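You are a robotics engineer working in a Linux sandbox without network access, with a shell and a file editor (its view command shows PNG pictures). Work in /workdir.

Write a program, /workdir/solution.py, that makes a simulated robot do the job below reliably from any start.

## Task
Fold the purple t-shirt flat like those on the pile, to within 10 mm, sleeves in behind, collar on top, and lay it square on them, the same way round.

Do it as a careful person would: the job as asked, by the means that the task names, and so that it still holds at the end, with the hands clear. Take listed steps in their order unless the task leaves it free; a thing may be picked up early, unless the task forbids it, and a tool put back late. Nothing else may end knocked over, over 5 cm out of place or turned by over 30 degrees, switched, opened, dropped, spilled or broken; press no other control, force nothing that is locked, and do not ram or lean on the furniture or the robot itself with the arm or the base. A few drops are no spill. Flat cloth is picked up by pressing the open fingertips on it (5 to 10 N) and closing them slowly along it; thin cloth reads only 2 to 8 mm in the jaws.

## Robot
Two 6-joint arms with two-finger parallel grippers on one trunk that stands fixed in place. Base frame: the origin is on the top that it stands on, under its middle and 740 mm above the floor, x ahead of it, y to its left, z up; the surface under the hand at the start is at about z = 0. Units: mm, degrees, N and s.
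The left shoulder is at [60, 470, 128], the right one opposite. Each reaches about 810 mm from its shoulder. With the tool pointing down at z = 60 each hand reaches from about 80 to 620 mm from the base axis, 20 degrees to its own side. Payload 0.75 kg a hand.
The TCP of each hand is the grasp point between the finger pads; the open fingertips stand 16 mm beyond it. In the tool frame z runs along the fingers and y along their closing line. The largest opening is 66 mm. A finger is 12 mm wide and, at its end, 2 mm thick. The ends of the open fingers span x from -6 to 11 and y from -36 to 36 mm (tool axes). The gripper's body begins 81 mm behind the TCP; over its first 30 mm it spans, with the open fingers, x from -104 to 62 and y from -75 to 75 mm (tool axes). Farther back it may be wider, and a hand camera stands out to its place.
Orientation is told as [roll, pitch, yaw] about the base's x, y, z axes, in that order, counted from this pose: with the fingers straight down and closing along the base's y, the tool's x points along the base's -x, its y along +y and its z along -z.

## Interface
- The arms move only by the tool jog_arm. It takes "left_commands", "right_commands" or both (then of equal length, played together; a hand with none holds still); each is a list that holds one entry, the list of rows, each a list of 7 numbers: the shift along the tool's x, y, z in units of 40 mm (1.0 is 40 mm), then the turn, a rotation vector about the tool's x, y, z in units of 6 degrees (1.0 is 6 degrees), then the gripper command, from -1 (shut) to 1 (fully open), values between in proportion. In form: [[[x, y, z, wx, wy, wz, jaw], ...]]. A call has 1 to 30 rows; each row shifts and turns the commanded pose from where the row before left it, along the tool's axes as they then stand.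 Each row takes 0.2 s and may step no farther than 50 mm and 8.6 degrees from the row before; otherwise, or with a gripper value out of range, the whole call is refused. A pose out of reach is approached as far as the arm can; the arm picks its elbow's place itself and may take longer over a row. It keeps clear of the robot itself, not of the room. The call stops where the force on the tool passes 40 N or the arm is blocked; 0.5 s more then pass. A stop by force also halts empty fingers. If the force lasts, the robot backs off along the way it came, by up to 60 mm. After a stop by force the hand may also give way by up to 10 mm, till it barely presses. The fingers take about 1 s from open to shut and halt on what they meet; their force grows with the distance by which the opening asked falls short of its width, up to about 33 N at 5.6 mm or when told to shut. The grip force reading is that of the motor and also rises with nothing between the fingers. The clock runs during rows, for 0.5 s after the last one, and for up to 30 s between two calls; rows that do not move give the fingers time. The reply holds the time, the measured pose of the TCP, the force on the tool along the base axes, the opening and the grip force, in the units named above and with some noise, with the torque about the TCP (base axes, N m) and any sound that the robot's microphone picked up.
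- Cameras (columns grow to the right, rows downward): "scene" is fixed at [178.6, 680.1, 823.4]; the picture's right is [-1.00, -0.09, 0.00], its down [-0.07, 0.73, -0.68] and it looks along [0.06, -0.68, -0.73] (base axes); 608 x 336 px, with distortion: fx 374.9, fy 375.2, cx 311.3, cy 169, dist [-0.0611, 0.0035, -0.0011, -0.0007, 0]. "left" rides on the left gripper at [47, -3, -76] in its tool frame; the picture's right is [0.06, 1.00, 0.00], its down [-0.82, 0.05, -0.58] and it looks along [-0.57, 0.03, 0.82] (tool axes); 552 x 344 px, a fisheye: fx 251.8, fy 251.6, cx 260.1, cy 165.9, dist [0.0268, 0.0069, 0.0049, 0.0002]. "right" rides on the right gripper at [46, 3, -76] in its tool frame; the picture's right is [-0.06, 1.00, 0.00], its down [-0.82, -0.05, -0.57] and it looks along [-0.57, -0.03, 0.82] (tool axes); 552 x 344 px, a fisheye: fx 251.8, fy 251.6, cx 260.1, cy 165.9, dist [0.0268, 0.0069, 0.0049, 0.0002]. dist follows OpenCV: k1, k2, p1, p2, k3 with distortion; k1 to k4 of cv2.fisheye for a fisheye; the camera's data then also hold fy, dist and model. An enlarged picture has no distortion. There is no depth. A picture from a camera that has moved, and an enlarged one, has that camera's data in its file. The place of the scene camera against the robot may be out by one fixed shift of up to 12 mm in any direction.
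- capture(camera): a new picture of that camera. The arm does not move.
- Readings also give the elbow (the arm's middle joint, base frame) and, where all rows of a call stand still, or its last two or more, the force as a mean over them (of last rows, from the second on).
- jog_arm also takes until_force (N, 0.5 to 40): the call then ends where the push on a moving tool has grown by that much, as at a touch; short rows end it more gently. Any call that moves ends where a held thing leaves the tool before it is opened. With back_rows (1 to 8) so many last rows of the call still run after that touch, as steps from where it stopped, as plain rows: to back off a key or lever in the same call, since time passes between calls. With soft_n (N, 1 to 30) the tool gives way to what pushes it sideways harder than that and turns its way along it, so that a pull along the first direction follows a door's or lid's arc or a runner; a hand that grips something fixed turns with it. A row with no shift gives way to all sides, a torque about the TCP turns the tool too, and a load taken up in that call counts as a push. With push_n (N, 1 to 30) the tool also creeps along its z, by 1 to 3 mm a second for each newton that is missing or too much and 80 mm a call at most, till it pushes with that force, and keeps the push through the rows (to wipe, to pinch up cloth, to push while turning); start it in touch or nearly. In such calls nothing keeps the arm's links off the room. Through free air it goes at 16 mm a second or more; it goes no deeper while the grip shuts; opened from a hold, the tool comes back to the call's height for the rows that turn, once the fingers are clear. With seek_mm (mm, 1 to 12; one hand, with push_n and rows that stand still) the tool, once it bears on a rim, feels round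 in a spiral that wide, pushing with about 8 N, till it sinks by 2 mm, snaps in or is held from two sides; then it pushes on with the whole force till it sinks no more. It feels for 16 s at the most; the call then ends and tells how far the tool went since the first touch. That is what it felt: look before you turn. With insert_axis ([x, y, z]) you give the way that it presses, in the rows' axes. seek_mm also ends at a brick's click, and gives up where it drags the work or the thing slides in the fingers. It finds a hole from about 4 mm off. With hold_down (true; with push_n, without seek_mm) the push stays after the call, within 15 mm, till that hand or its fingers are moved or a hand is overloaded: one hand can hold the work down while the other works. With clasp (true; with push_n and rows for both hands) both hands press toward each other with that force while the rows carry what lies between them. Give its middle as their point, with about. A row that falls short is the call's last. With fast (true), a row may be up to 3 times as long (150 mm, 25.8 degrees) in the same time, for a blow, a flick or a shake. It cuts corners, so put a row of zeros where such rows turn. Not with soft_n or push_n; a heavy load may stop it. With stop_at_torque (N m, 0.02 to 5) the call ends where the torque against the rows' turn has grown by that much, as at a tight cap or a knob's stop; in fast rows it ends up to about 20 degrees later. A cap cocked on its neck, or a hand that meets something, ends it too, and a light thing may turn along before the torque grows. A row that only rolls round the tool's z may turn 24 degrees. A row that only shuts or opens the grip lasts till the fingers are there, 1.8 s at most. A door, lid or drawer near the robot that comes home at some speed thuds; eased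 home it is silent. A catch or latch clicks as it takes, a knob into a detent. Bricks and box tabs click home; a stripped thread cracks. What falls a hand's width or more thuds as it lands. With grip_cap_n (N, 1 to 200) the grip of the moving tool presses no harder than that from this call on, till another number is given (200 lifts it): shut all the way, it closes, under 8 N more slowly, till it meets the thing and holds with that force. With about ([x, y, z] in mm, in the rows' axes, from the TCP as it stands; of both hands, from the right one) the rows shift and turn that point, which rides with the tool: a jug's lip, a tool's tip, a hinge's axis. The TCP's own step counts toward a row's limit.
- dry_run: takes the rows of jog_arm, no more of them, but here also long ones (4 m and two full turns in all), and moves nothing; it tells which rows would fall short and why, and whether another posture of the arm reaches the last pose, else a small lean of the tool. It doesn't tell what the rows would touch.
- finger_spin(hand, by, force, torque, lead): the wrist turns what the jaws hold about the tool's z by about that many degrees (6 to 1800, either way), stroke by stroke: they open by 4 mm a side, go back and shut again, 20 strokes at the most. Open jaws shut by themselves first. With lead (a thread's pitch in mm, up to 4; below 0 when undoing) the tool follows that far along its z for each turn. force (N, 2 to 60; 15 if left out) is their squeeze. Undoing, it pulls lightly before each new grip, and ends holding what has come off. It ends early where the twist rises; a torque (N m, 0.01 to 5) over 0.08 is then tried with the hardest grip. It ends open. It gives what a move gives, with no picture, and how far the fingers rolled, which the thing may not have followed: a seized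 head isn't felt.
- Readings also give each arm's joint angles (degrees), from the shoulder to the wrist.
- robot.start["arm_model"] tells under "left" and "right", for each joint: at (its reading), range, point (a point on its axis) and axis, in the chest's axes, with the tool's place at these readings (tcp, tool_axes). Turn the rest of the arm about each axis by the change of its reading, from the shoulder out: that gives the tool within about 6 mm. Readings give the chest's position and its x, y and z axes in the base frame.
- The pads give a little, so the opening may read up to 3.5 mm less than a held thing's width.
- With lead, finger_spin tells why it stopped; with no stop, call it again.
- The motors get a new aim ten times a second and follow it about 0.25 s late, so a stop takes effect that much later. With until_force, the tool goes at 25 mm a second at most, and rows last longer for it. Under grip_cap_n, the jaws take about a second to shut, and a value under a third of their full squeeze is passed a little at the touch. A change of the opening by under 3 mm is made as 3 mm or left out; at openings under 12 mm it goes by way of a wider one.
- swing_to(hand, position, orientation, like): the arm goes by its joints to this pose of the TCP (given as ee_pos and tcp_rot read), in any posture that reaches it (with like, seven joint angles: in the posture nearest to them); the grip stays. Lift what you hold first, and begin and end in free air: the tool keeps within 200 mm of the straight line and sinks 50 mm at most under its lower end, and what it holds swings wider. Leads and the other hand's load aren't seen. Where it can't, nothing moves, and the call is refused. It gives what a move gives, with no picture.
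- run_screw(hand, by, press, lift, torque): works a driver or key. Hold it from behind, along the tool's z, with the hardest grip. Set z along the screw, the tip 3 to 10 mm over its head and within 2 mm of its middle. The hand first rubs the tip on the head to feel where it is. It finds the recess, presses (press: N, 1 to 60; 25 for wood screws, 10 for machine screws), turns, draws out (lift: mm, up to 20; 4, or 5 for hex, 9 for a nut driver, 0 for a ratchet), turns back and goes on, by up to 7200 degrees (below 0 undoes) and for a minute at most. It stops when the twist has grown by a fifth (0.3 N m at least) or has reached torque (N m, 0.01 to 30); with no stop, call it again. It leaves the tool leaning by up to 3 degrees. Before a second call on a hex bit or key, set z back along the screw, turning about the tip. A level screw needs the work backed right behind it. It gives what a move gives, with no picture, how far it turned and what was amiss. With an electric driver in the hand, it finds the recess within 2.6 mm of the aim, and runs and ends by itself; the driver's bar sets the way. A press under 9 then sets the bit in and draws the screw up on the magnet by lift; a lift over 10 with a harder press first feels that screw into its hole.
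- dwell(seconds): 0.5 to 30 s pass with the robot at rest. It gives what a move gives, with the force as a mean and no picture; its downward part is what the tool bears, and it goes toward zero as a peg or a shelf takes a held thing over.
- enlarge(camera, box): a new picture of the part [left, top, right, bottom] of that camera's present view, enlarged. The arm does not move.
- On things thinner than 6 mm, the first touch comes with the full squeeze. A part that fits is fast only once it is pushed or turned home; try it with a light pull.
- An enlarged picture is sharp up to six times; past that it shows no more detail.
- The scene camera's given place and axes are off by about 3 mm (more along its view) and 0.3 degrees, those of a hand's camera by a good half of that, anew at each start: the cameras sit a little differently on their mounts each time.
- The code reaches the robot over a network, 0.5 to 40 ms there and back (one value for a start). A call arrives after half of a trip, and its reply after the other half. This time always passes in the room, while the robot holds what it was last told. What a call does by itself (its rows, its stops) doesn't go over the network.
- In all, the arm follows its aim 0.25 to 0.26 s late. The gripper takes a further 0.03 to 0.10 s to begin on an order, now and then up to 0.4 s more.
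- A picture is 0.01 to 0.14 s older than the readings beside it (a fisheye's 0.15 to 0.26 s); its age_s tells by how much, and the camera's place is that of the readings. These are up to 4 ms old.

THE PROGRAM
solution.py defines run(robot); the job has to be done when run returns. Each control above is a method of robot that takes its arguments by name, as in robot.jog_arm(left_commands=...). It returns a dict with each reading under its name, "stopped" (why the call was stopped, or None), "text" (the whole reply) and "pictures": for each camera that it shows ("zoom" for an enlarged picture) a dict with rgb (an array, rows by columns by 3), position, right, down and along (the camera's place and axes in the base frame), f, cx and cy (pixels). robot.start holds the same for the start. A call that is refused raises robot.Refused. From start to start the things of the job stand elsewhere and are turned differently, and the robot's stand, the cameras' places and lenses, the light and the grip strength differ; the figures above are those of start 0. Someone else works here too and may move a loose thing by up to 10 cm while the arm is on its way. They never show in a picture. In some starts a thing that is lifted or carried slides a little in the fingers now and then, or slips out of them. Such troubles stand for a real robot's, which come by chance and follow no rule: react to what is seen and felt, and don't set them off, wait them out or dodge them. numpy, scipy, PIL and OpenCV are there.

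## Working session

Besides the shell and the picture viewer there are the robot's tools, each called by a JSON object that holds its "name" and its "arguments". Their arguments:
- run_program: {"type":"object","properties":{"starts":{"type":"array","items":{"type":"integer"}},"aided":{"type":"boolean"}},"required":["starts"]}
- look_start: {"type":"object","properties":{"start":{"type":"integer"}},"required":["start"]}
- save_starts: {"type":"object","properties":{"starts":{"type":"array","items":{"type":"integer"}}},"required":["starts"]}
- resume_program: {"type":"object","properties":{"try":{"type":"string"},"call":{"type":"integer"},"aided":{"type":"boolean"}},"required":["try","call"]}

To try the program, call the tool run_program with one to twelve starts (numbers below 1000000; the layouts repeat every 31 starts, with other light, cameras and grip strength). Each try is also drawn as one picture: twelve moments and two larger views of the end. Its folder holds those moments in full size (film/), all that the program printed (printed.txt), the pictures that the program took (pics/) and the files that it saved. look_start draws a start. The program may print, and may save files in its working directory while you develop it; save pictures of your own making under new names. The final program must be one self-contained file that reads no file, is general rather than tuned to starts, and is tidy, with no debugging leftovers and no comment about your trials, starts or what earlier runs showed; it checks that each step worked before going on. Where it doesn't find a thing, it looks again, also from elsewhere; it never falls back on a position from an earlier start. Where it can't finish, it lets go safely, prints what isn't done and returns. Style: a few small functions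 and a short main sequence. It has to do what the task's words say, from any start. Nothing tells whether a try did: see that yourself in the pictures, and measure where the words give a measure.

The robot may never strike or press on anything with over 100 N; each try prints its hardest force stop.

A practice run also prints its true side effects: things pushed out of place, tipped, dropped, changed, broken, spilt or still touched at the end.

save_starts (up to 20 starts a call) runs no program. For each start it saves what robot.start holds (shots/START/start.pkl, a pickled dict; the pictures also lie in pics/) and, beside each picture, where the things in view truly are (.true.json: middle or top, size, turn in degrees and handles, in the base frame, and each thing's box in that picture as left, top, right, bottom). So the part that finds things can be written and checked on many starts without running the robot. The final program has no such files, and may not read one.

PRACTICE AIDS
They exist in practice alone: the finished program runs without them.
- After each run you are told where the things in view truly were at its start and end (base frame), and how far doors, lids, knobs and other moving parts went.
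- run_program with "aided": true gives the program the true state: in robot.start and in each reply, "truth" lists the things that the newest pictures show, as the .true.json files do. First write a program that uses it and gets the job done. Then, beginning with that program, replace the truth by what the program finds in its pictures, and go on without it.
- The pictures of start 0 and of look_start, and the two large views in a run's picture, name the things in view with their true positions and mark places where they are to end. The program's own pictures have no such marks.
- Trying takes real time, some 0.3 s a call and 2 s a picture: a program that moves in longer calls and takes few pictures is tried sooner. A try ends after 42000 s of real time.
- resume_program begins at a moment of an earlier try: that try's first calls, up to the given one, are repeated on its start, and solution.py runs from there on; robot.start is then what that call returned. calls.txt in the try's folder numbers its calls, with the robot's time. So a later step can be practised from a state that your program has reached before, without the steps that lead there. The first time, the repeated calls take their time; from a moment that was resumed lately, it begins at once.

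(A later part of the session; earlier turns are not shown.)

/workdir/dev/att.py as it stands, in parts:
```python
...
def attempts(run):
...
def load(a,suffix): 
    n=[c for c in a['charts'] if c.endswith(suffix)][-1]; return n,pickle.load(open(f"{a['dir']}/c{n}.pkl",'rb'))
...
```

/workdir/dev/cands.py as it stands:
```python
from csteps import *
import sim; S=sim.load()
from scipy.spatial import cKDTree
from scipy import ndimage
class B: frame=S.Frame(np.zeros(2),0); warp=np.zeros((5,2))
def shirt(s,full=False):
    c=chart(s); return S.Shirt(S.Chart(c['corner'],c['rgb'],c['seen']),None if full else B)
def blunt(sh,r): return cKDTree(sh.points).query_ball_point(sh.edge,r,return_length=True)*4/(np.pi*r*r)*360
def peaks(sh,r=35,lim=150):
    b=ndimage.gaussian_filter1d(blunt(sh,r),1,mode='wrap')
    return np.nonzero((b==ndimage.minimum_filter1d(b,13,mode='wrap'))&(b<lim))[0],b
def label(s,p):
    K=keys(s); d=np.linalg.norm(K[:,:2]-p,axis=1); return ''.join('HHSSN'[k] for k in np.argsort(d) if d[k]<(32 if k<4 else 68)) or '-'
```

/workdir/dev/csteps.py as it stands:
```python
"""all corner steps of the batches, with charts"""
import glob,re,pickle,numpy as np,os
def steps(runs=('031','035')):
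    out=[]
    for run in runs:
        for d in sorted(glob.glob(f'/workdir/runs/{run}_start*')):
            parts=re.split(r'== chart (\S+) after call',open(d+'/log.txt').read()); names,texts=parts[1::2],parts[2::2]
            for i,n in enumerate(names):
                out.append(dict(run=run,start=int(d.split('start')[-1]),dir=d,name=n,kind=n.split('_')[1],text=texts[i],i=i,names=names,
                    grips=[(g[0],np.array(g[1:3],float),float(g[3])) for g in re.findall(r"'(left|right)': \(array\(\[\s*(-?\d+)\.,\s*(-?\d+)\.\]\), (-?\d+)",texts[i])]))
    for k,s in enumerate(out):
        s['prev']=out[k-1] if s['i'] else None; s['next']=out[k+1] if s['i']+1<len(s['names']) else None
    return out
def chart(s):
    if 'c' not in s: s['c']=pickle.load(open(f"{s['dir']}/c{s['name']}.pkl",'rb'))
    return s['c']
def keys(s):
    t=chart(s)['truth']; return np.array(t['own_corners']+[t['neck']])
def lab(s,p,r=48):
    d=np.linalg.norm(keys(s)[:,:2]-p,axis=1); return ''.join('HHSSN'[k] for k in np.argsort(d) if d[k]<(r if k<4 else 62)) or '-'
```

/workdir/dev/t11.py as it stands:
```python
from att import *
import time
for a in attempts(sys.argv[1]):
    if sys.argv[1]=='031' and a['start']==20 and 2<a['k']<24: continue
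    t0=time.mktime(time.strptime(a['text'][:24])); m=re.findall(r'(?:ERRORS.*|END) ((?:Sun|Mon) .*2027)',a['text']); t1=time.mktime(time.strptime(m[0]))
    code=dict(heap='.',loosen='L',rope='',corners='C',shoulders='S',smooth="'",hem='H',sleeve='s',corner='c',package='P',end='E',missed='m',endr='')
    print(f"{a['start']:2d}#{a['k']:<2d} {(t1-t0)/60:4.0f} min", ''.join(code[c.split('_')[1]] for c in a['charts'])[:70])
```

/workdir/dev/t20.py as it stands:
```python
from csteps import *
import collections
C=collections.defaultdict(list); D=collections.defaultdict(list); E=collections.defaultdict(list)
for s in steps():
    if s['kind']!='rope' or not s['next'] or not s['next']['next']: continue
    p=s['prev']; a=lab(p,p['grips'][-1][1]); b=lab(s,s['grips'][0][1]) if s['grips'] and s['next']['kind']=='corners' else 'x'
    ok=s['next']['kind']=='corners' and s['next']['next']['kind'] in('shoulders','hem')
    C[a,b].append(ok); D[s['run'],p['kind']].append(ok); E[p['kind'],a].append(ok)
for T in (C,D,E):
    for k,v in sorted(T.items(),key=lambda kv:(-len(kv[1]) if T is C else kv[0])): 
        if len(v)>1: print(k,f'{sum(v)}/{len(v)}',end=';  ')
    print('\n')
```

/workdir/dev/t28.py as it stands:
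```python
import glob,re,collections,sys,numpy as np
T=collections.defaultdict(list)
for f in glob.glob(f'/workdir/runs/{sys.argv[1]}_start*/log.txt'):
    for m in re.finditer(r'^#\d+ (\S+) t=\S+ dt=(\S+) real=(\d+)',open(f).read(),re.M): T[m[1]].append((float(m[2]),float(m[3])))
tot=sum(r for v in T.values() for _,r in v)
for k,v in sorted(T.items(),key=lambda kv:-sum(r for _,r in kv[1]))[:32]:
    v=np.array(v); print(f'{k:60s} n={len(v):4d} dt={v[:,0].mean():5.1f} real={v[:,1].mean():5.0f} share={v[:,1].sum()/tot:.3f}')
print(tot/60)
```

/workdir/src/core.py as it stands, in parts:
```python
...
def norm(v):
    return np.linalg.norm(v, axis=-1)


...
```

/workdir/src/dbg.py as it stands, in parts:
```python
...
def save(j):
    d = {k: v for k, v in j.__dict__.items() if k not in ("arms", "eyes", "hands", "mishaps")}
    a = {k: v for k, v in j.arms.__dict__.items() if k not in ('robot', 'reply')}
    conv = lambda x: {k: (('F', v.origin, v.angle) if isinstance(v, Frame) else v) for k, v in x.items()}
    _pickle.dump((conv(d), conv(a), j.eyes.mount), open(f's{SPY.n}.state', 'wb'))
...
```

```bash
cd /workdir/dev; python3 t11.py 037; python3 att.py 037 | cut -c1-260; python3 t28.py 037 | head -24; grep -h "Letting go\|thick here\|left out\|stopped on" ../runs/037_start*/log.txt | cut -c1-70 | sort | uniq -c | sort -rn
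```

```text
 4#1    71 min .LCLLCS'S'CS'scscPE
 4#2    72 min .LC.LCS'scscPE
 4#3    51 min .LLLCS'.scscPE
 6#1   125 min .LCCCCCLCCCLCLCS'S'scscPE
 6#2    56 min .LCCS'scscPE
 7#1    90 min .LCLCCLCCCS'scscPE
 7#2    86 min .LCCHCCCS'scscPE
 8#1   127 min .LCCCSS'CHSCHCCCCS'scscPE
 8#2    63 min .LCCCCS'scscPE
 9#1    35 min .LCS'scscPE
 9#2   142 min .LCC.SCCCCLCCLCLCCHS'scscPE
10#1    65 min .LCLCCCS'scscPE
10#2   103 min .LCCC.CCS'S'C.S'scscPE
15#1    48 min .LCCHS'scscPE
15#2    82 min .LCCLCCS'scscPE
15#3    67 min .LLCCS'S'CHS'S'C
16#1    36 min .LCS'scscPE
16#2    72 min .LCCHCS'scscPE
16#3    83 min .LCCCCLCCS'S'scscPE
17#1   103 min .LCS'C..LCCCCS'scscPE
17#2    95 min .LCSCCCCCLCSCSC
21#1    38 min .LCS'scscPmPE
21#2    60 min .LLCS'scscPE
21#3    79 min .LCCCCHCS'scscPE
23#1    71 min .LCCCCCS'scscPE
23#2    92 min .LCLCCHCS'S'scscPE
23#3    33 min .LLLLCL
30#1    35 min .LCS'scscPE
30#2   150 min .LCCCHCCCSCC..LCCSCSCS..LCC
 4#1  [33, 23, 66, 15] | t 0.8 w190/190 l206 n  1 |8/8 7/7 7/7           | W193 dW  3 du  0 near114 far116 col 14 t -5.1 f0.91 max 1.0
 4#2  [33, 23, 66, 15] | t-1.9 w185/185 l205 n  4 |8/9 5/8 5/8           | W189 dW  4 du  1 near116 far119 col  0 t -3.6 f0.93 max 0.9
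 4#3  [33, 23, 66, 15] | t-1.4 w189/189 l211 n-10 |8/7 7/6 7/6           | W190 dW  2 du -3 near121 far110 col 24 t-12.6 f0.92 max 1.6
 6#1  [33, 23, 66, 15] | t-5.6 w181/181 l205 n -6 |8/7 5/7 5/7           | W188 dW  7 du -1 near119 far108 col 21 t -3.8 f0.92 max 1.1
 6#2  [33, 23, 66, 15] | t-2.0 w174/174 l203 n -2 |8/6 6/6 6/6           | W190 dW 16 du  5 near115 far110 col  7 t -2.8 f0.91 max 0.8
 7#1  [33, 23, 66, 15] | t 2.1 w175/176 l211 n  6 |8/8 8/7 8/7           | W193 dW 17 du -1 near123 far111 col 10 t -7.6 f0.91 max 0.9
 7#2  [33, 23, 66, 15] | t-0.4 w180/180 l211 n -5 |8/8 7/7 7/7           | W184 dW  4 du -2 near122 far113 col 14 t -6.2 f0.93 max 0.9
 8#1  [33, 23, 66, 15] | t-0.8 w175/175 l209 n  1 |8/6 6/6 7/6           | W193 dW 18 du  1 near105 far124 col -7 t -0.8 f0.93 max 0.9
 8#2  [33, 23, 66, 15] | t 2.9 w176/176 l204 n  7 |7/7 6/6 6/6           | W180 dW  4 du -1 near106 far128 col -8 t  0.6 f0.92 max 1.1
 9#1  [33, 23, 66, 15] | t-2.5 w180/180 l208 n-10 |7/7 6/7 6/6           | W195 dW 15 du  9 near116 far111 col 28 t -9.8 f0.91 max 1.2
 9#2  [33, 23, 66, 15] | t-2.0 w185/185 l199 n -8 |8/6 6/5 6/5           | W192 dW  6 du  3 near106 far119 col 15 t -6.4 f0.88 max 1.9
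10#1  [33, 23, 66, 15] | t-2.7 w186/186 l215 n  2 |8/8 6/7 6/7           | W189 dW  3 du  5 near125 far110 col 16 t -5.0 f0.91 max 0.9
10#2  [33, 23, 66, 15] | t-2.6 w180/183 l213 n  2 |9/8 7/7 7/6           | W183 dW -0 du  2 near118 far112 col  7 t -1.2 f0.93 max 0.8
15#1  [33, 23, 66, 15] | t-0.7 w175/183 l205 n -0 |8/8 7/6 8/5           | W179 dW -4 du -3 near115 far108 col  8 t -2.7 f0.93 max 1.1
15#2  [33, 23, 66, 15] | t 0.1 w180/180 l204 n -6 |8/7 6/7 7/7           | W194 dW 14 du  2 near117 far117 col 17 t -5.9 f0.89 max 1.1
16#1  [33, 23, 66, 15] | t-4.1 w177/177 l213 n -7 |7/6 5/5 5/5           | W176 dW -1 du -1 near116 far121 col -4 t -0.1 f0.94 max 1.6
16#2  [33, 23, 66, 15] | t-2.1 w185/186 l214 n -4 |7/7 5/7 5/7           | W196 dW 10 du  1 near116 far120 col-23 t  9.4 f0.85 max 1.4
16#3  [33, 23, 66, 15] | t 0.1 w192/192 l206 n  3 |8/8 7/7 7/7           | W188 dW -4 du -2 near118 far97 col -3 t  0.2 f0.94 max 2.5
17#1  [33, 23, 66, 15] | t-3.4 w194/194 l213 n -7 |7/6 5/5 5/5           | W204 dW 10 du -1 near111 far124 col -3 t -1.7 f0.91 max 2.8
21#1  [33, 23, 66, 15] | t-2.4 w186/187 l217 n-15 |8/4 8/5 8/4 7/4       | W195 dW  8 du -5 near127 far106 col 13 t -8.0 f0.88 max 1.3
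21#2  [33, 23, 66, 15] | t 1.5 w182/182 l210 n  2 |8/7 7/7 7/7           | W184 dW  2 du -2 near120 far114 col  7 t -5.9 f0.92 max 0.8
21#3  [33, 23, 66, 15] | t 1.9 w183/183 l219 n  2 |8/7 7/6 7/6           | W202 dW 18 du -6 near130 far111 col-36 t  8.7 f0.87 max 2.1
23#1  [33, 23, 66, 15] | t 2.3 w186/186 l207 n  4 |8/7 7/6 7/6           | W195 dW  9 du  2 near103 far125 col-11 t  3.1 f0.95 max 1.1
23#2  [33, 23, 66, 15] | t-0.4 w193/193 l206 n -2 |8/6 6/6 6/6           | W190 dW -4 du -4 near108 far119 col 13 t -5.5 f0.89 max 1.0
30#1  [33, 23, 66, 15] | t-1.8 w175/175 l208 n -5 |7/7 6/6 6/6           | W177 dW  2 du  2 near125 far108 col  7 t -2.8 f0.90 max 1.4
carry<drag_out<lay_by_corners                                n= 292 dt=  4.8 real=   72 share=0.160
follow<stretch<lay                                           n= 413 dt=  2.2 real=   38 share=0.119
touch<pinch<lay_by_corners<unfold                            n= 266 dt=  1.9 real=   30 share=0.060
follow<lay<lay_by_corners                                    n= 131 dt=  3.2 real=   59 share=0.059
carry<drag_out<loosen                                        n=  86 dt=  4.0 real=   82 share=0.054
pinch<carry<drag_out<take_back                               n=  35 dt=  5.8 real=  156 share=0.042
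pinch<lay_by_corners<unfold<attempt                          n= 133 dt=  2.1 real=   38 share=0.039
follow<transfer<retry                                        n=  50 dt=  4.3 real=  100 share=0.038
pinch<carry<drag_out<lay_by_corners                          n= 147 dt=  2.1 real=   33 share=0.038
touch<pinch<carry<drag_out                                   n= 457 dt=  3.1 real=    8 share=0.029
rise<release<lay<lay_by_corners                              n= 131 dt=  2.0 real=   29 share=0.029
take<lay_by_corners<unfold<attempt                           n= 146 dt=  1.6 real=   25 share=0.028
follow<lay<lay_by_shoulders                                  n=  48 dt=  4.9 real=   66 share=0.024
pinch<carry<drag_out<loosen                                  n=  43 dt=  2.2 real=   61 share=0.020
carry<drag_out<take_back                                     n=  36 dt=  3.6 real=   63 share=0.017
take<cover<look<look_round                                   n= 585 dt=  3.2 real=    4 share=0.016
pinch<take<lay_by_shoulders<unfold                           n=  53 dt=  2.1 real=   36 share=0.015
pinch<carry<flip<fold_sleeve                                 n=  50 dt=  2.2 real=   34 share=0.013
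carry<flip<fold_sleeve                                       n=  50 dt=  2.1 real=   33 share=0.013
carry<flip<fold_half                                         n=  25 dt=  3.5 real=   63 share=0.012
pinch<carry<flip<fold_corner                                 n=  50 dt=  2.2 real=   31 share=0.012
carry<flip<fold_corner                                       n=  50 dt=  2.0 real=   31 share=0.012
touch<pinch<carry<flip                                       n= 280 dt=  3.3 real=    5 share=0.012
rise<release<let_trail<loosen                                n=  43 dt=  2.0 real=   30 share=0.010
     17 Letting go: the shirt is not in view
     14 Letting go: the pinch caught nothing
      3 Letting go: the cloth is out of reach
      3 Letting go: a pose was out of reach
      2 The cloth is thick here: stopped in row 6 (right hand): the held thing
      2 The cloth is thick here: stopped in row 6 (left hand): the force on th
      2 Letting go: stopped in row 4 (right hand): the held thing left the too
      1 The cloth is thick here: stopped in row 5 (right hand): the held thing
      1 The cloth is thick here: stopped in row 4 (left hand): the force on th
      1 The cloth is thick here: stopped in row 3 (right hand): the held thing
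      1 Letting go: the shirt did not come flat
      1 Letting go: stopped in row 3 (right hand): the held thing left the too
      1 Letting go: stopped in row 3 (left hand): the held thing left the tool
      1 Letting go: stopped in row 18 (right hand): the held thing left the to
      1 Letting go: a hand has not got all layers
```

```bash
cd /workdir/dev; cat att.py t7.py; grep -H "ERRORS" ../runs/037_start*/log.txt | cut -c12-200; python3 t7.py 037
```

```text
"""attempt table of a run"""
import sys,glob,re,numpy as np,pickle,cv2,ast,os
def attempts(run):
    out=[]
    for d in sorted(glob.glob(f'/workdir/runs/{run}_start*'),key=lambda d:int(d.split('start')[-1])):
        T=open(d+'/log.txt').read().split('\nATTEMPT ')[1:]
        for k,t in enumerate(T):
            a=dict(dir=d,start=int(d.split('start')[-1]),k=k+1,text=t,V=ast.literal_eval(t[t.index('{'):t.index('}')+1]))
            a['charts']=re.findall(r'== chart (\S+)',t)
            m=re.findall(r'package (\d+) turn (\S+) width (\d+) (\d+) length (\d+) neck \[\s*(\S+)\s+(\S+)\s*\]',t)
            a['pack']=[[float(x) for x in p] for p in m]
            m=re.search(r'JUDGE foot \[(.*?)\] body \[(.*?)\] far (\S+) collar (\S+) turn (\S+) fill (\S+) z \[(.*?)\]',t)
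            if m: a['judge']=dict(foot=np.array(m[1].split(),float),body=np.array(m[2].split(),float),far=float(m[3]),collar=float(m[4]),turn=float(m[5]),fill=float(m[6]),z=np.array(m[7].split(),float))
            m=re.search(r'ERRORS (\{.*?\})',t)
            if m: a['err']=eval(m[1],{'inf':9.})
            a['gaps']=[[float(g) for g in re.findall(r'gap=([\d.]+)',l)] for l in t.split('\n') if re.match(r'#\d+ (pinch|follow)<transfer',l)]
            out.append(a)
    return out
def aligned(d,name,origin,angle,sc,R=(140,150),rect=None,gam=0.7):
    c=pickle.load(open(f'{d}/c{name}.pkl','rb')); w,h=int(2*R[0]*sc),int(2*R[1]*sc)
    U,Vv=np.meshgrid((np.arange(w)-w/2)/sc,(h/2-np.arange(h))/sc); a=np.radians(angle); ev=np.array([np.cos(a),np.sin(a)]); eu=np.array([ev[1],-ev[0]])
    P=origin+U[...,None]*eu+Vv[...,None]*ev; C=((P-c['corner'])/2).astype(np.float32)
    im=cv2.remap(c['rgb'][:,:,::-1].copy(),C[...,1],C[...,0],cv2.INTER_CUBIC); im=(255*np.clip(im/255.*1.25,0,1)**gam).astype(np.uint8)
    px=lambda p:(int(w/2+(p-origin)@eu*sc),int(h/2-(p-origin)@ev*sc))
    if rect: cv2.rectangle(im,(int(w/2-94.5*sc),int(h/2-114.5*sc)),(int(w/2+94.5*sc),int(h/2+114.5*sc)),(0,200,0),1)
    t=c['truth']
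    if t:
        for k,p in enumerate(t['own_corners']+[t['neck']]): cv2.circle(im,px(np.array(p[:2])),2,[(0,0,255),(0,128,255),(255,255,0),(0,255,0),(255,255,255)][k],-1)
    return im
def label(im,n):
    cv2.putText(im,n,(2,11),0,0.4,(0,0,0),3); cv2.putText(im,n,(2,11),0,0.4,(0,255,255),1); return im
def sheet(ims,nc,out='/tmp/a.png'):
    h=max(i.shape[0] for i in ims); w=max(i.shape[1] for i in ims)
    ims=[np.pad(i,((0,h-i.shape[0]+1),(0,w-i.shape[1]+1),(0,0))) for i in ims]
    while len(ims)%nc: ims.append(np.zeros_like(ims[0]))
    cv2.imwrite(out,np.vstack([np.hstack(ims[i:i+nc]) for i in range(0,len(ims),nc)]))
def load(a,suffix): 
    n=[c for c in a['charts'] if c.endswith(suffix)][-1]; return n,pickle.load(open(f"{a['dir']}/c{n}.pkl",'rb'))
def pack_im(a,sc):
    n,c=load(a,'package'); l=c['lines'][0]; e=l[1]-l[0]
    return label(aligned(a['dir'],n,l[0]+e/np.linalg.norm(e)*105,np.degrees(np.arctan2(e[1],e[0])),sc,rect=1),f"{a['start']}#{a['k']} pack")
def end_im(a,sc):
    n,c=load(a,'end'); l=c['lines'][0]; e=l[0]-l[1]
    return label(aligned(a['dir'],n,l.mean(0),np.degrees(np.arctan2(e[1],e[0])),sc,rect=1),f"{a['start']}#{a['k']} {max(a['err'].values()):.1f}")
if __name__=='__main__':
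    for a in attempts(sys.argv[1]):
        if not a['pack']: continue
        V=a['V']; p=a['pack'][-1]; s=f"{a['start']:2d}#{a['k']:<2d} {list(V.values())} | t{p[1]:4.1f} w{p[2]:.0f}/{p[3]:.0f} l{p[4]:.0f} n{p[5]:3.0f} |"
        s+=' '.join('%.0f/%.0f'%tuple(g) for g in a['gaps'] if len(g)==2).ljust(22)
        if 'judge' in a:
            j=a['judge']; s+=f"| W{j['body'][0]+j['body'][1]:.0f} dW{j['body'][0]+j['body'][1]-p[3]:3.0f} du{(j['body'][1]-j['body'][0])/2:3.0f} near{j['body'][2]:.0f} far{j['far']:.0f} col{j['collar']:3.0f} t{j['turn']:5.1f} f{j['fill']:.2f} max {max(a['err'].values()):.1f}"
        print(s)
from att import *
A=[a for a in attempts(sys.argv[1]) if a['pack'] and any(c.endswith('end') for c in a['charts'])]
sheet([end_im(a,0.95) for a in A],6)
_start10/log.txt:ERRORS {'width': 0.14, 'length': 0.54, 'place': 0.89, 'squareness': 0.83, 'height': 0.86, 'collar': 0.6, 'turn': 0.62} Sun Jan  3 21:19:17 2027
_start10/log.txt:ERRORS {'width': 0.57, 'length': 0.23, 'place': 0.45, 'squareness': 0.61, 'height': 0.82, 'collar': 0.27, 'turn': 0.15} Sun Jan  3 23:01:59 2027
_start15/log.txt:ERRORS {'width': 1.1, 'length': 1.05, 'place': 0.51, 'squareness': 0.63, 'height': 0.88, 'collar': 0.55, 'turn': 0.34} Sun Jan  3 21:02:08 2027
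_start15/log.txt:ERRORS {'width': 0.67, 'length': 0.33, 'place': 0.1, 'squareness': 1.05, 'height': 0.87, 'collar': 0.81, 'turn': 0.73} Sun Jan  3 22:23:45 2027
_start16/log.txt:ERRORS {'width': 1.63, 'length': 0.67, 'place': 0.2, 'squareness': 0.5, 'height': 1.0, 'collar': 0.15, 'turn': 0.01} Sun Jan  3 20:49:41 2027
_start16/log.txt:ERRORS {'width': 0.67, 'length': 0.63, 'place': 0.13, 'squareness': 1.39, 'height': 0.98, 'collar': 1.13, 'turn': 1.18} Sun Jan  3 22:01:37 2027
_start16/log.txt:ERRORS {'width': 0.05, 'length': 2.46, 'place': 1.16, 'squareness': 0.55, 'height': 0.85, 'collar': 0.08, 'turn': 0.02} Sun Jan  3 23:24:26 2027
_start17/log.txt:ERRORS {'width': 2.75, 'length': 0.53, 'place': 0.59, 'squareness': 0.82, 'height': 0.63, 'collar': 0.17, 'turn': 0.21} Sun Jan  3 21:57:01 2027
_start21/log.txt:ERRORS {'width': 0.74, 'length': 0.18, 'place': 1.28, 'squareness': 1.12, 'height': 0.88, 'collar': 0.85, 'turn': 1.0} Sun Jan  3 20:51:58 2027
_start21/log.txt:ERRORS {'width': 0.45, 'length': 0.61, 'place': 0.48, 'squareness': 0.75, 'height': 0.8, 'collar': 0.45, 'turn': 0.74} Sun Jan  3 21:52:18 2027
_start21/log.txt:ERRORS {'width': 2.1, 'length': 1.01, 'place': 1.05, 'squareness': 1.19, 'height': 0.85, 'collar': 1.48, 'turn': 1.09} Sun Jan  3 23:10:53 2027
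_start23/log.txt:ERRORS {'width': 1.13, 'length': 0.47, 'place': 1.11, 'squareness': 0.49, 'height': 0.66, 'collar': 0.64, 'turn': 0.39} Sun Jan  3 21:24:51 2027
_start23/log.txt:ERRORS {'width': 0.05, 'length': 0.45, 'place': 0.49, 'squareness': 1.0, 'height': 0.82, 'collar': 0.84, 'turn': 0.69} Sun Jan  3 22:56:23 2027
_start30/log.txt:ERRORS {'width': 1.38, 'length': 0.15, 'place': 1.05, 'squareness': 0.92, 'height': 0.92, 'collar': 0.25, 'turn': 0.36} Sun Jan  3 20:49:32 2027
_start30/log.txt:ERRORS {'folding it and laying it on the pile': inf} Sun Jan  3 23:19:54 2027
_start4/log.txt:ERRORS {'width': 0.83, 'length': 0.2, 'place': 0.02, 'squareness': 0.85, 'height': 0.98, 'collar': 0.68, 'turn': 0.63} Sun Jan  3 21:25:06 2027
_start4/log.txt:ERRORS {'width': 0.33, 'length': 0.58, 'place': 0.12, 'squareness': 0.67, 'height': 0.87, 'collar': 0.05, 'turn': 0.45} Sun Jan  3 22:36:49 2027
_start4/log.txt:ERRORS {'width': 0.22, 'length': 0.28, 'place': 0.6, 'squareness': 0.74, 'height': 0.87, 'collar': 1.31, 'turn': 1.58} Sun Jan  3 23:27:58 2027
_start6/log.txt:ERRORS {'width': 0.12, 'length': 0.62, 'place': 0.74, 'squareness': 0.78, 'height': 0.89, 'collar': 1.12, 'turn': 0.47} Sun Jan  3 22:18:41 2027
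_start6/log.txt:ERRORS {'width': 0.25, 'length': 0.83, 'place': 0.54, 'squareness': 0.85, 'height': 0.82, 'collar': 0.12, 'turn': 0.35} Sun Jan  3 23:14:18 2027
_start7/log.txt:ERRORS {'width': 0.69, 'length': 0.04, 'place': 0.68, 'squareness': 0.84, 'height': 0.79, 'collar': 0.51, 'turn': 0.95} Sun Jan  3 21:43:52 2027
_start7/log.txt:ERRORS {'width': 0.42, 'length': 0.36, 'place': 0.49, 'squareness': 0.63, 'height': 0.94, 'collar': 0.78, 'turn': 0.78} Sun Jan  3 23:09:43 2027
_start8/log.txt:ERRORS {'width': 0.67, 'length': 0.33, 'place': 0.92, 'squareness': 0.62, 'height': 0.73, 'collar': 0.39, 'turn': 0.1} Sun Jan  3 22:20:58 2027
_start8/log.txt:ERRORS {'width': 1.03, 'length': 0.41, 'place': 1.1, 'squareness': 0.69, 'height': 0.87, 'collar': 0.36, 'turn': 0.07} Sun Jan  3 23:24:03 2027
_start9/log.txt:ERRORS {'width': 1.07, 'length': 0.71, 'place': 1.04, 'squareness': 0.79, 'height': 0.81, 'collar': 0.93, 'turn': 1.23} Sun Jan  3 20:48:52 2027
_start9/log.txt:ERRORS {'width': 1.85, 'length': 0.91, 'place': 0.77, 'squareness': 1.08, 'height': 0.89, 'collar': 0.42, 'turn': 0.8} Sun Jan  3 23:10:59 2027
```

View /tmp/a.png

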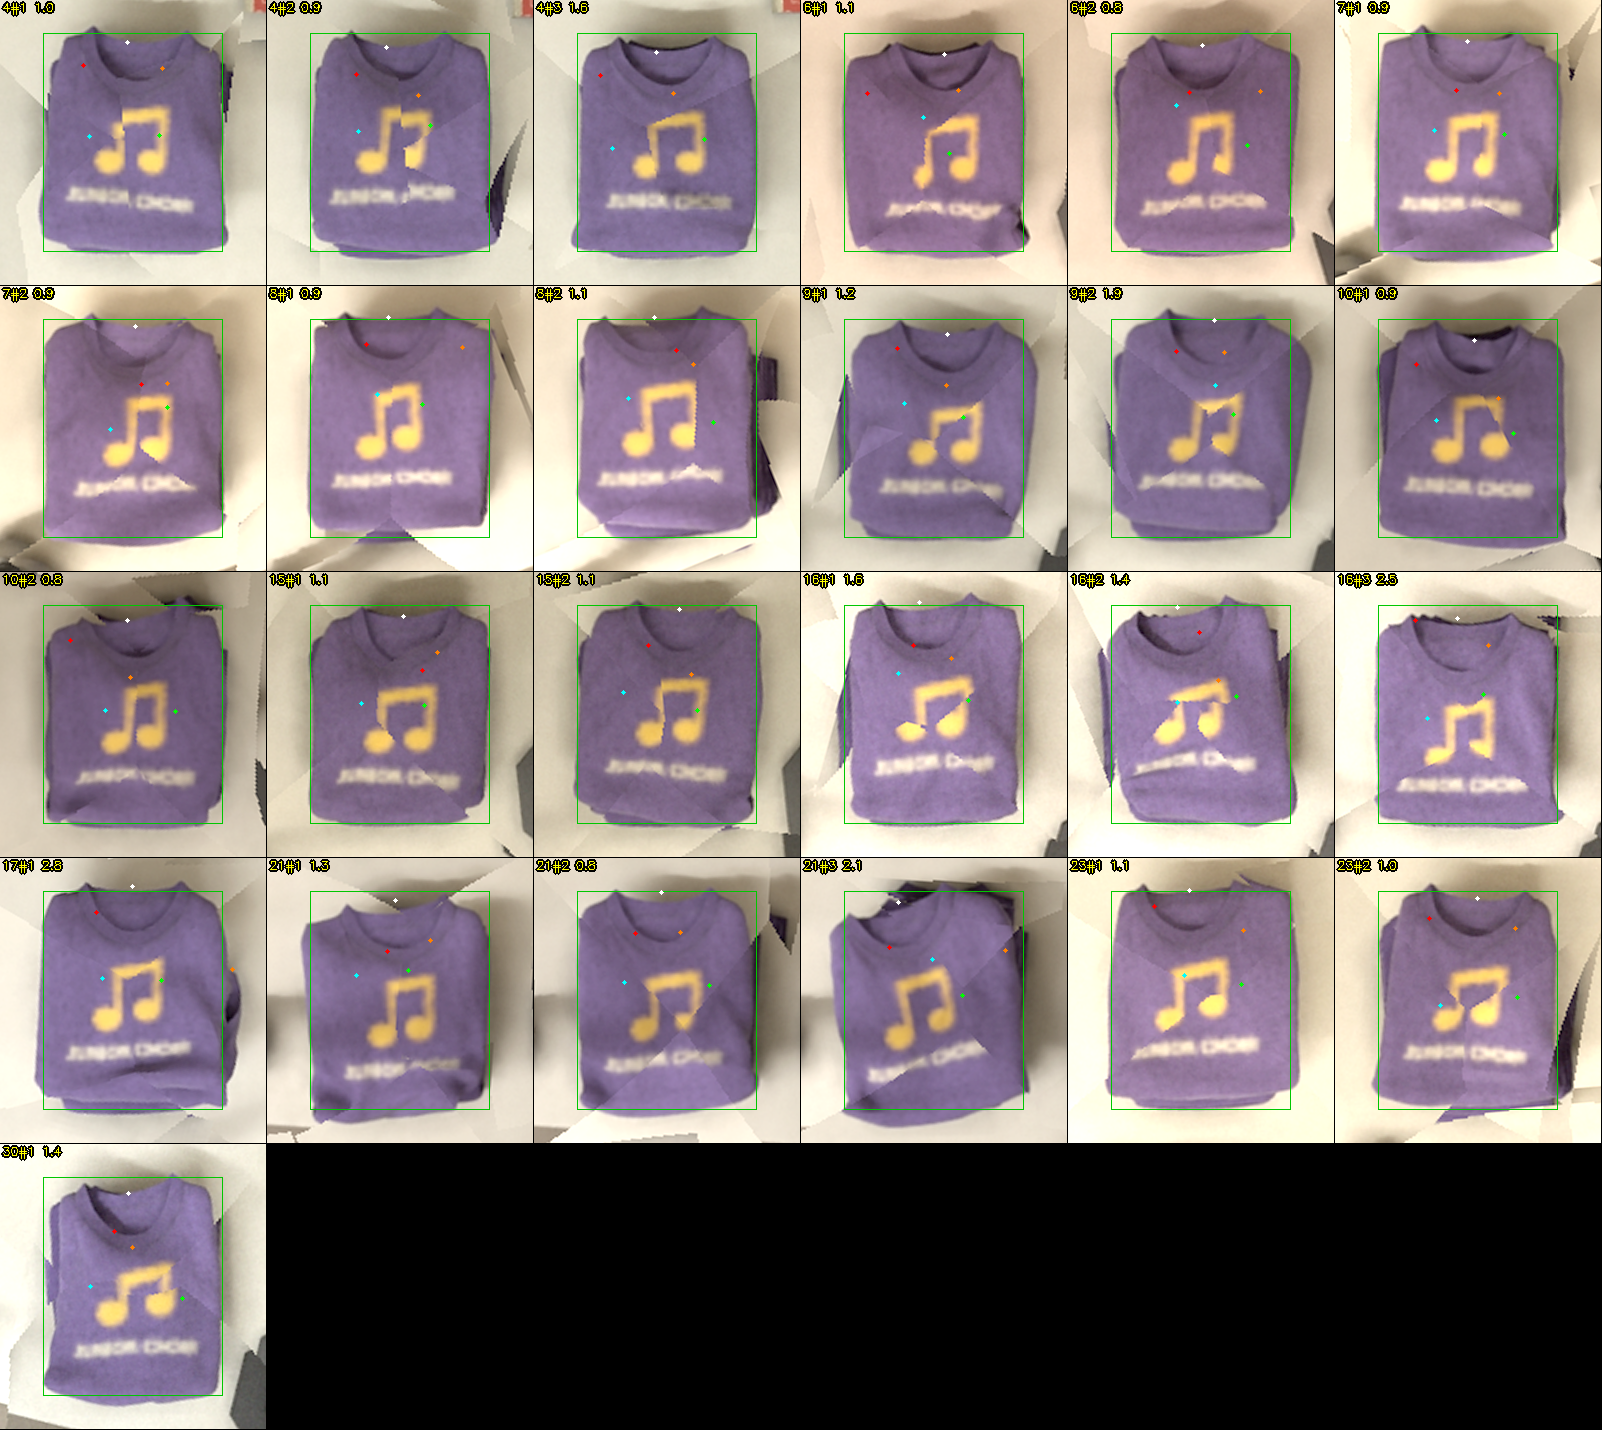

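```bash
cd /workdir/dev; sed -i "s/runs=('031','035')/runs=tuple(os.environ.get('RUNS','031 035 037').split())/" csteps.py; RUNS=037 python3 t20.py; cat t22.py; cat > t34.py <<'E'
from att import *
R=[]
for run in('035','037'):
    for a in attempts(run):
        if a['pack'] and 'judge' in a:
            p=a['pack'][-1]; j=a['judge']; t=a['text']
            l=[x for x in t.split('_sleeve')[0].split('\n') if x.startswith('shirt')][-1]; m=re.search(r'angle (\S+) shear (\S+)',l)
            dis=np.array(re.findall(r'disagreement \[(.*?)\]',t)[-1].split(),float); ends=np.array(re.findall(r'ends \[(.*?)\]',t)[-1].split(),float)
            n,c=load(a,'package'); ln=c['lines'][0]; e=ln[1]-ln[0]; e/=np.linalg.norm(e); eu=np.array([e[1],-e[0]])
            K=(np.array(c['truth']['own_corners'])[:,:2]-ln[0])@np.c_[eu,e]
            pile=re.findall(r'pile Frame\(origin=array\(\[(.*?)\]\), angle=np.float64\((.*?)\)',t)[-1]; px,py=map(float,pile[0].split(',')); pa=float(pile[1])
            R.append((int(run),a['start'],a['k'],j['turn'],j['collar'],p[1],p[5],float(m[2]),dis@eu,dis@e,K[:2,0].mean(),K[0,1]-K[1,1],px,py,pa,p[4],j['far'],j['body'][2],p[6]))
R=np.array(R); np.set_printoptions(precision=1,suppress=True,linewidth=200)
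N='run start k turn col pt n shear disu disv hemu hemdv px py pa len far near neckv'.split(); print(N); print(R)
for i in range(5,len(N)): print(N[i],np.corrcoef(R[:,3],R[:,i])[0,1].round(2),np.corrcoef(R[:,4],R[:,i])[0,1].round(2))
np.save('/tmp/R.npy',R)
E
python3 t34.py
```

```text
('S', 'H') 17/29;  ('H', 'N') 1/11;  ('S', 'S') 9/11;  ('H', '-') 2/10;  ('H', 'S') 4/9;  ('-', 'N') 0/9;  ('H', 'SN') 2/7;  ('-', 'x') 0/6;  ('-', '-') 2/5;  ('-', 'SN') 2/5;  ('-', 'S') 1/5;  ('S', 'x') 0/3;  ('N', 'H') 0/3;  ('S', '-') 1/2;  ('S', 'SH') 1/2;  ('S', 'HS') 0/2;  ('SH', 'H') 1/2;  ('-', 'NS') 0/2;  ('N', 'x') 0/2;  ('HS', 'S') 0/2;  

('037', 'corners') 22/68;  ('037', 'heap') 0/2;  ('037', 'hem') 3/6;  ('037', 'loosen') 12/55;  ('037', 'shoulders') 4/7;  ('037', 'smooth') 3/5;  

('corners', '-') 2/15;  ('corners', 'H') 2/17;  ('corners', 'S') 17/31;  ('corners', 'SS') 1/2;  ('heap', 'S') 0/2;  ('hem', 'S') 3/5;  ('loosen', '-') 1/14;  ('loosen', 'H') 7/22;  ('loosen', 'HH') 0/2;  ('loosen', 'HS') 0/2;  ('loosen', 'N') 0/5;  ('loosen', 'S') 3/5;  ('loosen', 'SH') 1/2;  ('loosen', 'SN') 0/2;  ('shoulders', '-') 2/4;  ('shoulders', 'S') 2/2;  ('smooth', 'S') 3/5;  

from cands import *
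import cv2,sys,att
kind=sys.argv[1]; ims=[]
for s in steps():
    if s['kind']!=kind or not s['next'] or s['next']['kind'] not in('rope','loosen'): continue
    m=re.search(r'area (\S+) neck (\S+) sh (\S+) (\S+) .* all (\S+)',s['text']); a,n,s1,s2,al=map(float,m.groups())
    if (n>.45 and s1+s2>1.1 and a>60000) or al>.65: continue
    sh=shirt(s); mid=(sh.points.min(0)+sh.points.max(0))/2; sc=.38
    im=att.aligned(s['dir'],s['name'],mid,0,sc,R=(275,185),gam=.8)
    g=s['grips'][-1][1]-mid; cv2.circle(im,(int((275-g[1])*sc),int((185-g[0])*sc)),5,(0,255,255),1)
    ims.append(att.label(im,f"{s['run'][1:]}/{s['start']} {s['name'][:3]} {a/1000:.0f}k"))
print(len(ims)); k=int(sys.argv[2]); att.sheet(ims[k:k+56],8)
['run', 'start', 'k', 'turn', 'col', 'pt', 'n', 'shear', 'disu', 'disv', 'hemu', 'hemdv', 'px', 'py', 'pa', 'len', 'far', 'near', 'neckv']
[[  35.     4.     1.    -0.5   -2.     0.2    5.6   -4.    -2.5   -0.2    8.6   49.9  301.3 -124.3   -2.5  215.   122.   115.9  220. ]
 [  35.     4.     2.     2.1  -12.    -2.2    5.3   -1.    -3.5   -3.1   -9.8   28.5  300.7 -124.7   -2.   211.   116.   113.7  208.1]
 [  35.    13.     1.    -1.7    6.     1.4   -6.2    0.    -3.1   -0.2    8.2   25.4  260.6 -227.   -25.9  203.   126.   100.   195.9]
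 [  35.    13.     2.     0.8    2.     1.4   -1.1    1.    -0.7   -0.4  -12.8   -4.4  259.9 -227.2  -26.1  211.   119.   122.5  198.2]
 [  35.    18.     1.     3.    -1.     1.2   -2.9    3.    -1.2    3.    10.2   10.1  126.8 -233.2  -34.3  218.   128.   105.9  209.4]
 [  35.    19.     1.    -2.5    6.     2.8    0.9   -0.    -2.7   -0.3   15.    10.   265.2 -160.7    0.9  210.   129.   107.6  197.9]
 [  35.    19.     2.     0.7   -6.     2.6   12.1   -1.    -2.7    0.1    4.7   28.8  265.1 -160.7    1.   209.   123.   112.6  196.3]
 [  35.    19.     3.    -1.5    1.    -0.3   17.7   -2.    -2.1   -1.6    3.3   31.9  264.8 -160.5    0.6  206.   126.   114.   194.9]
 [  35.    24.     1.     5.6  -12.    -1.     3.1    2.     0.3    0.6   10.3   11.2  118.6 -257.3   -0.7  214.   114.   118.8  202.6]
 [  35.    24.     2.    -1.1    8.     1.2   -5.1    2.     0.5    3.2   -1.6   15.   118.3 -256.6   -1.1  213.   113.   119.2  203.1]
 [  35.    25.     1.     1.2   -4.     1.5    2.4   -2.     1.2   -0.3  -10.1   11.4  243.6 -269.2  -31.1  205.   119.   106.7  205.7]
 [  35.    25.     3.    -4.9   20.     0.5   -4.5    3.     0.3   -2.5    2.2   -1.   244.6 -268.   -31.6  206.   111.   110.2  201.4]
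 [  35.    26.     1.     4.5  -17.     9.     5.5   -1.     0.4    0.8   13.6   12.5  223.9 -189.   -19.5  212.   119.   113.4  203.2]
 [  35.    27.     1.     2.3   -7.     0.9   -0.9    0.    -5.1   15.2   16.2   27.6  204.8 -219.4   18.1  216.   134.   118.3  201.6]
 [  35.    28.     1.     2.1  -12.    -3.3   -1.8    1.     0.2   -1.2    4.9   30.4  124.8 -220.9   10.3  209.   122.   120.2  201.7]
 [  37.     4.     1.    -5.1   14.     0.8    0.6   -2.    -3.7    0.4    4.6   -0.2  304.7 -118.7   -1.5  206.   116.   113.7  208.4]
 [  37.     4.     2.    -3.6    0.    -1.9    3.5   -1.    -3.3    0.4  -13.4   -5.4  304.4 -118.7   -1.   205.   119.   115.8  205.6]
 [  37.     4.     3.   -12.6   24.    -1.4  -10.1    1.    -7.9    1.    12.6   21.4  304.7 -119.1   -2.1  211.   110.   120.8  207.7]
 [  37.     6.     1.    -3.8   21.    -5.6   -6.5   -2.    -0.8    0.8   20.4   20.   229.3 -254.8  -15.4  205.   108.   119.4  192.1]
 [  37.     6.     2.    -2.8    7.    -2.    -2.5   -1.    -0.4    1.9   15.3   11.   228.9 -255.   -16.   203.   110.   114.6  193.5]
 [  37.     7.     1.    -7.6   10.     2.1    5.8   -3.    -1.6    1.4    0.7    5.9  140.  -196.7  -18.9  211.   111.   123.4  204.9]
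 [  37.     7.     2.    -6.2   14.    -0.4   -4.9   -2.    -1.6    1.8   -4.1   18.6  140.5 -196.7  -18.7  211.   113.   121.5  203.5]
 [  37.     8.     1.    -0.8   -7.    -0.8    1.3   -3.     0.2    0.3   -5.     5.4  174.9 -223.3  -21.9  209.   124.   105.1  200.1]
 [  37.     8.     2.     0.6   -8.     2.9    6.7   -4.    -1.4   -1.2   -4.5   28.9  174.6 -222.5  -22.   204.   128.   106.1  193.3]
 [  37.     9.     1.    -9.8   28.    -2.5   -9.9    2.    -0.8   -2.   -11.4    8.5  190.6 -190.5   15.5  208.   111.   116.4  203.9]
 [  37.     9.     2.    -6.4   15.    -2.    -8.1    2.    -0.1   -2.1   -5.1   -1.6  190.6 -191.9   14.7  199.   119.   106.   200.5]
 [  37.    10.     1.    -5.    16.    -2.7    1.8   -3.     0.1    4.3    6.3   33.1  231.4 -277.2  -26.3  215.   110.   124.6  209.9]
 [  37.    10.     2.    -1.2    7.    -2.6    2.2    4.    -0.5    2.     4.1   -4.2  232.2 -277.2  -26.8  213.   112.   118.1  199.7]
 [  37.    15.     1.    -2.7    8.    -0.7   -0.4    3.    -6.9   -2.3  -11.6  -13.8  186.1 -246.    -6.1  205.   108.   115.4  193.3]
 [  37.    15.     2.    -5.9   17.     0.1   -5.5   -2.    -2.2   -0.1   -6.3   19.   187.6 -244.7   -6.2  204.   117.   117.1  195.4]
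 [  37.    16.     1.    -0.1   -4.    -4.1   -7.2    3.    -3.    -2.3    6.2   32.4  184.5 -189.1   15.9  213.   121.   115.9  207.5]
 [  37.    16.     2.     9.4  -23.    -2.1   -4.1   -2.    -2.1   -2.1  -12.2   31.9  184.6 -190.3   17.   214.   120.   116.3  208.1]
 [  37.    16.     3.     0.2   -3.     0.1    3.    -1.    -1.5   -2.1  -15.4    0.2  184.2 -189.3   17.1  206.    97.   118.5  189.4]
 [  37.    17.     1.    -1.7   -3.    -3.4   -7.3   -1.    -0.8    4.2    0.2   33.5  238.   -75.4  -15.   213.   124.   111.1  193.1]
 [  37.    21.     1.    -8.    13.    -2.4  -15.4    3.    -1.3    6.2   -3.   -14.4   67.  -206.5    3.9  217.   106.   127.2  202.5]
 [  37.    21.     2.    -5.9    7.     1.5    2.    -4.     0.3    5.    13.4   12.2   66.9 -206.7    3.8  210.   114.   119.9  195.7]
 [  37.    21.     3.     8.7  -36.     1.9    2.5   -4.     2.1    5.9   16.1   12.2   67.6 -206.3    4.2  219.   111.   129.7  202.2]
 [  37.    23.     1.     3.1  -11.     2.3    3.9   -3.     0.1   -1.    -1.7    9.3  235.3 -125.    -5.   207.   125.   102.8  196.6]
 [  37.    23.     2.    -5.5   13.    -0.4   -2.    -2.    -0.6   -3.4    5.7   10.8  235.3 -124.6   -4.8  206.   119.   108.5  196.2]
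 [  37.    30.     1.    -2.8    7.    -1.8   -4.7    4.    -0.1   -2.5    9.7    7.2  131.7 -209.1   14.5  208.   108.   125.1  197.1]]
pt 0.27 -0.31
n 0.41 -0.46
shear -0.14 0.28
disu 0.29 -0.24
disv 0.06 -0.11
hemu 0.04 -0.02
hemdv 0.26 -0.27
px -0.13 0.18
py -0.1 -0.11
pa 0.04 -0.14
len 0.35 -0.38
far 0.35 -0.35
near -0.11 0.04
neckv 0.05 -0.08
```

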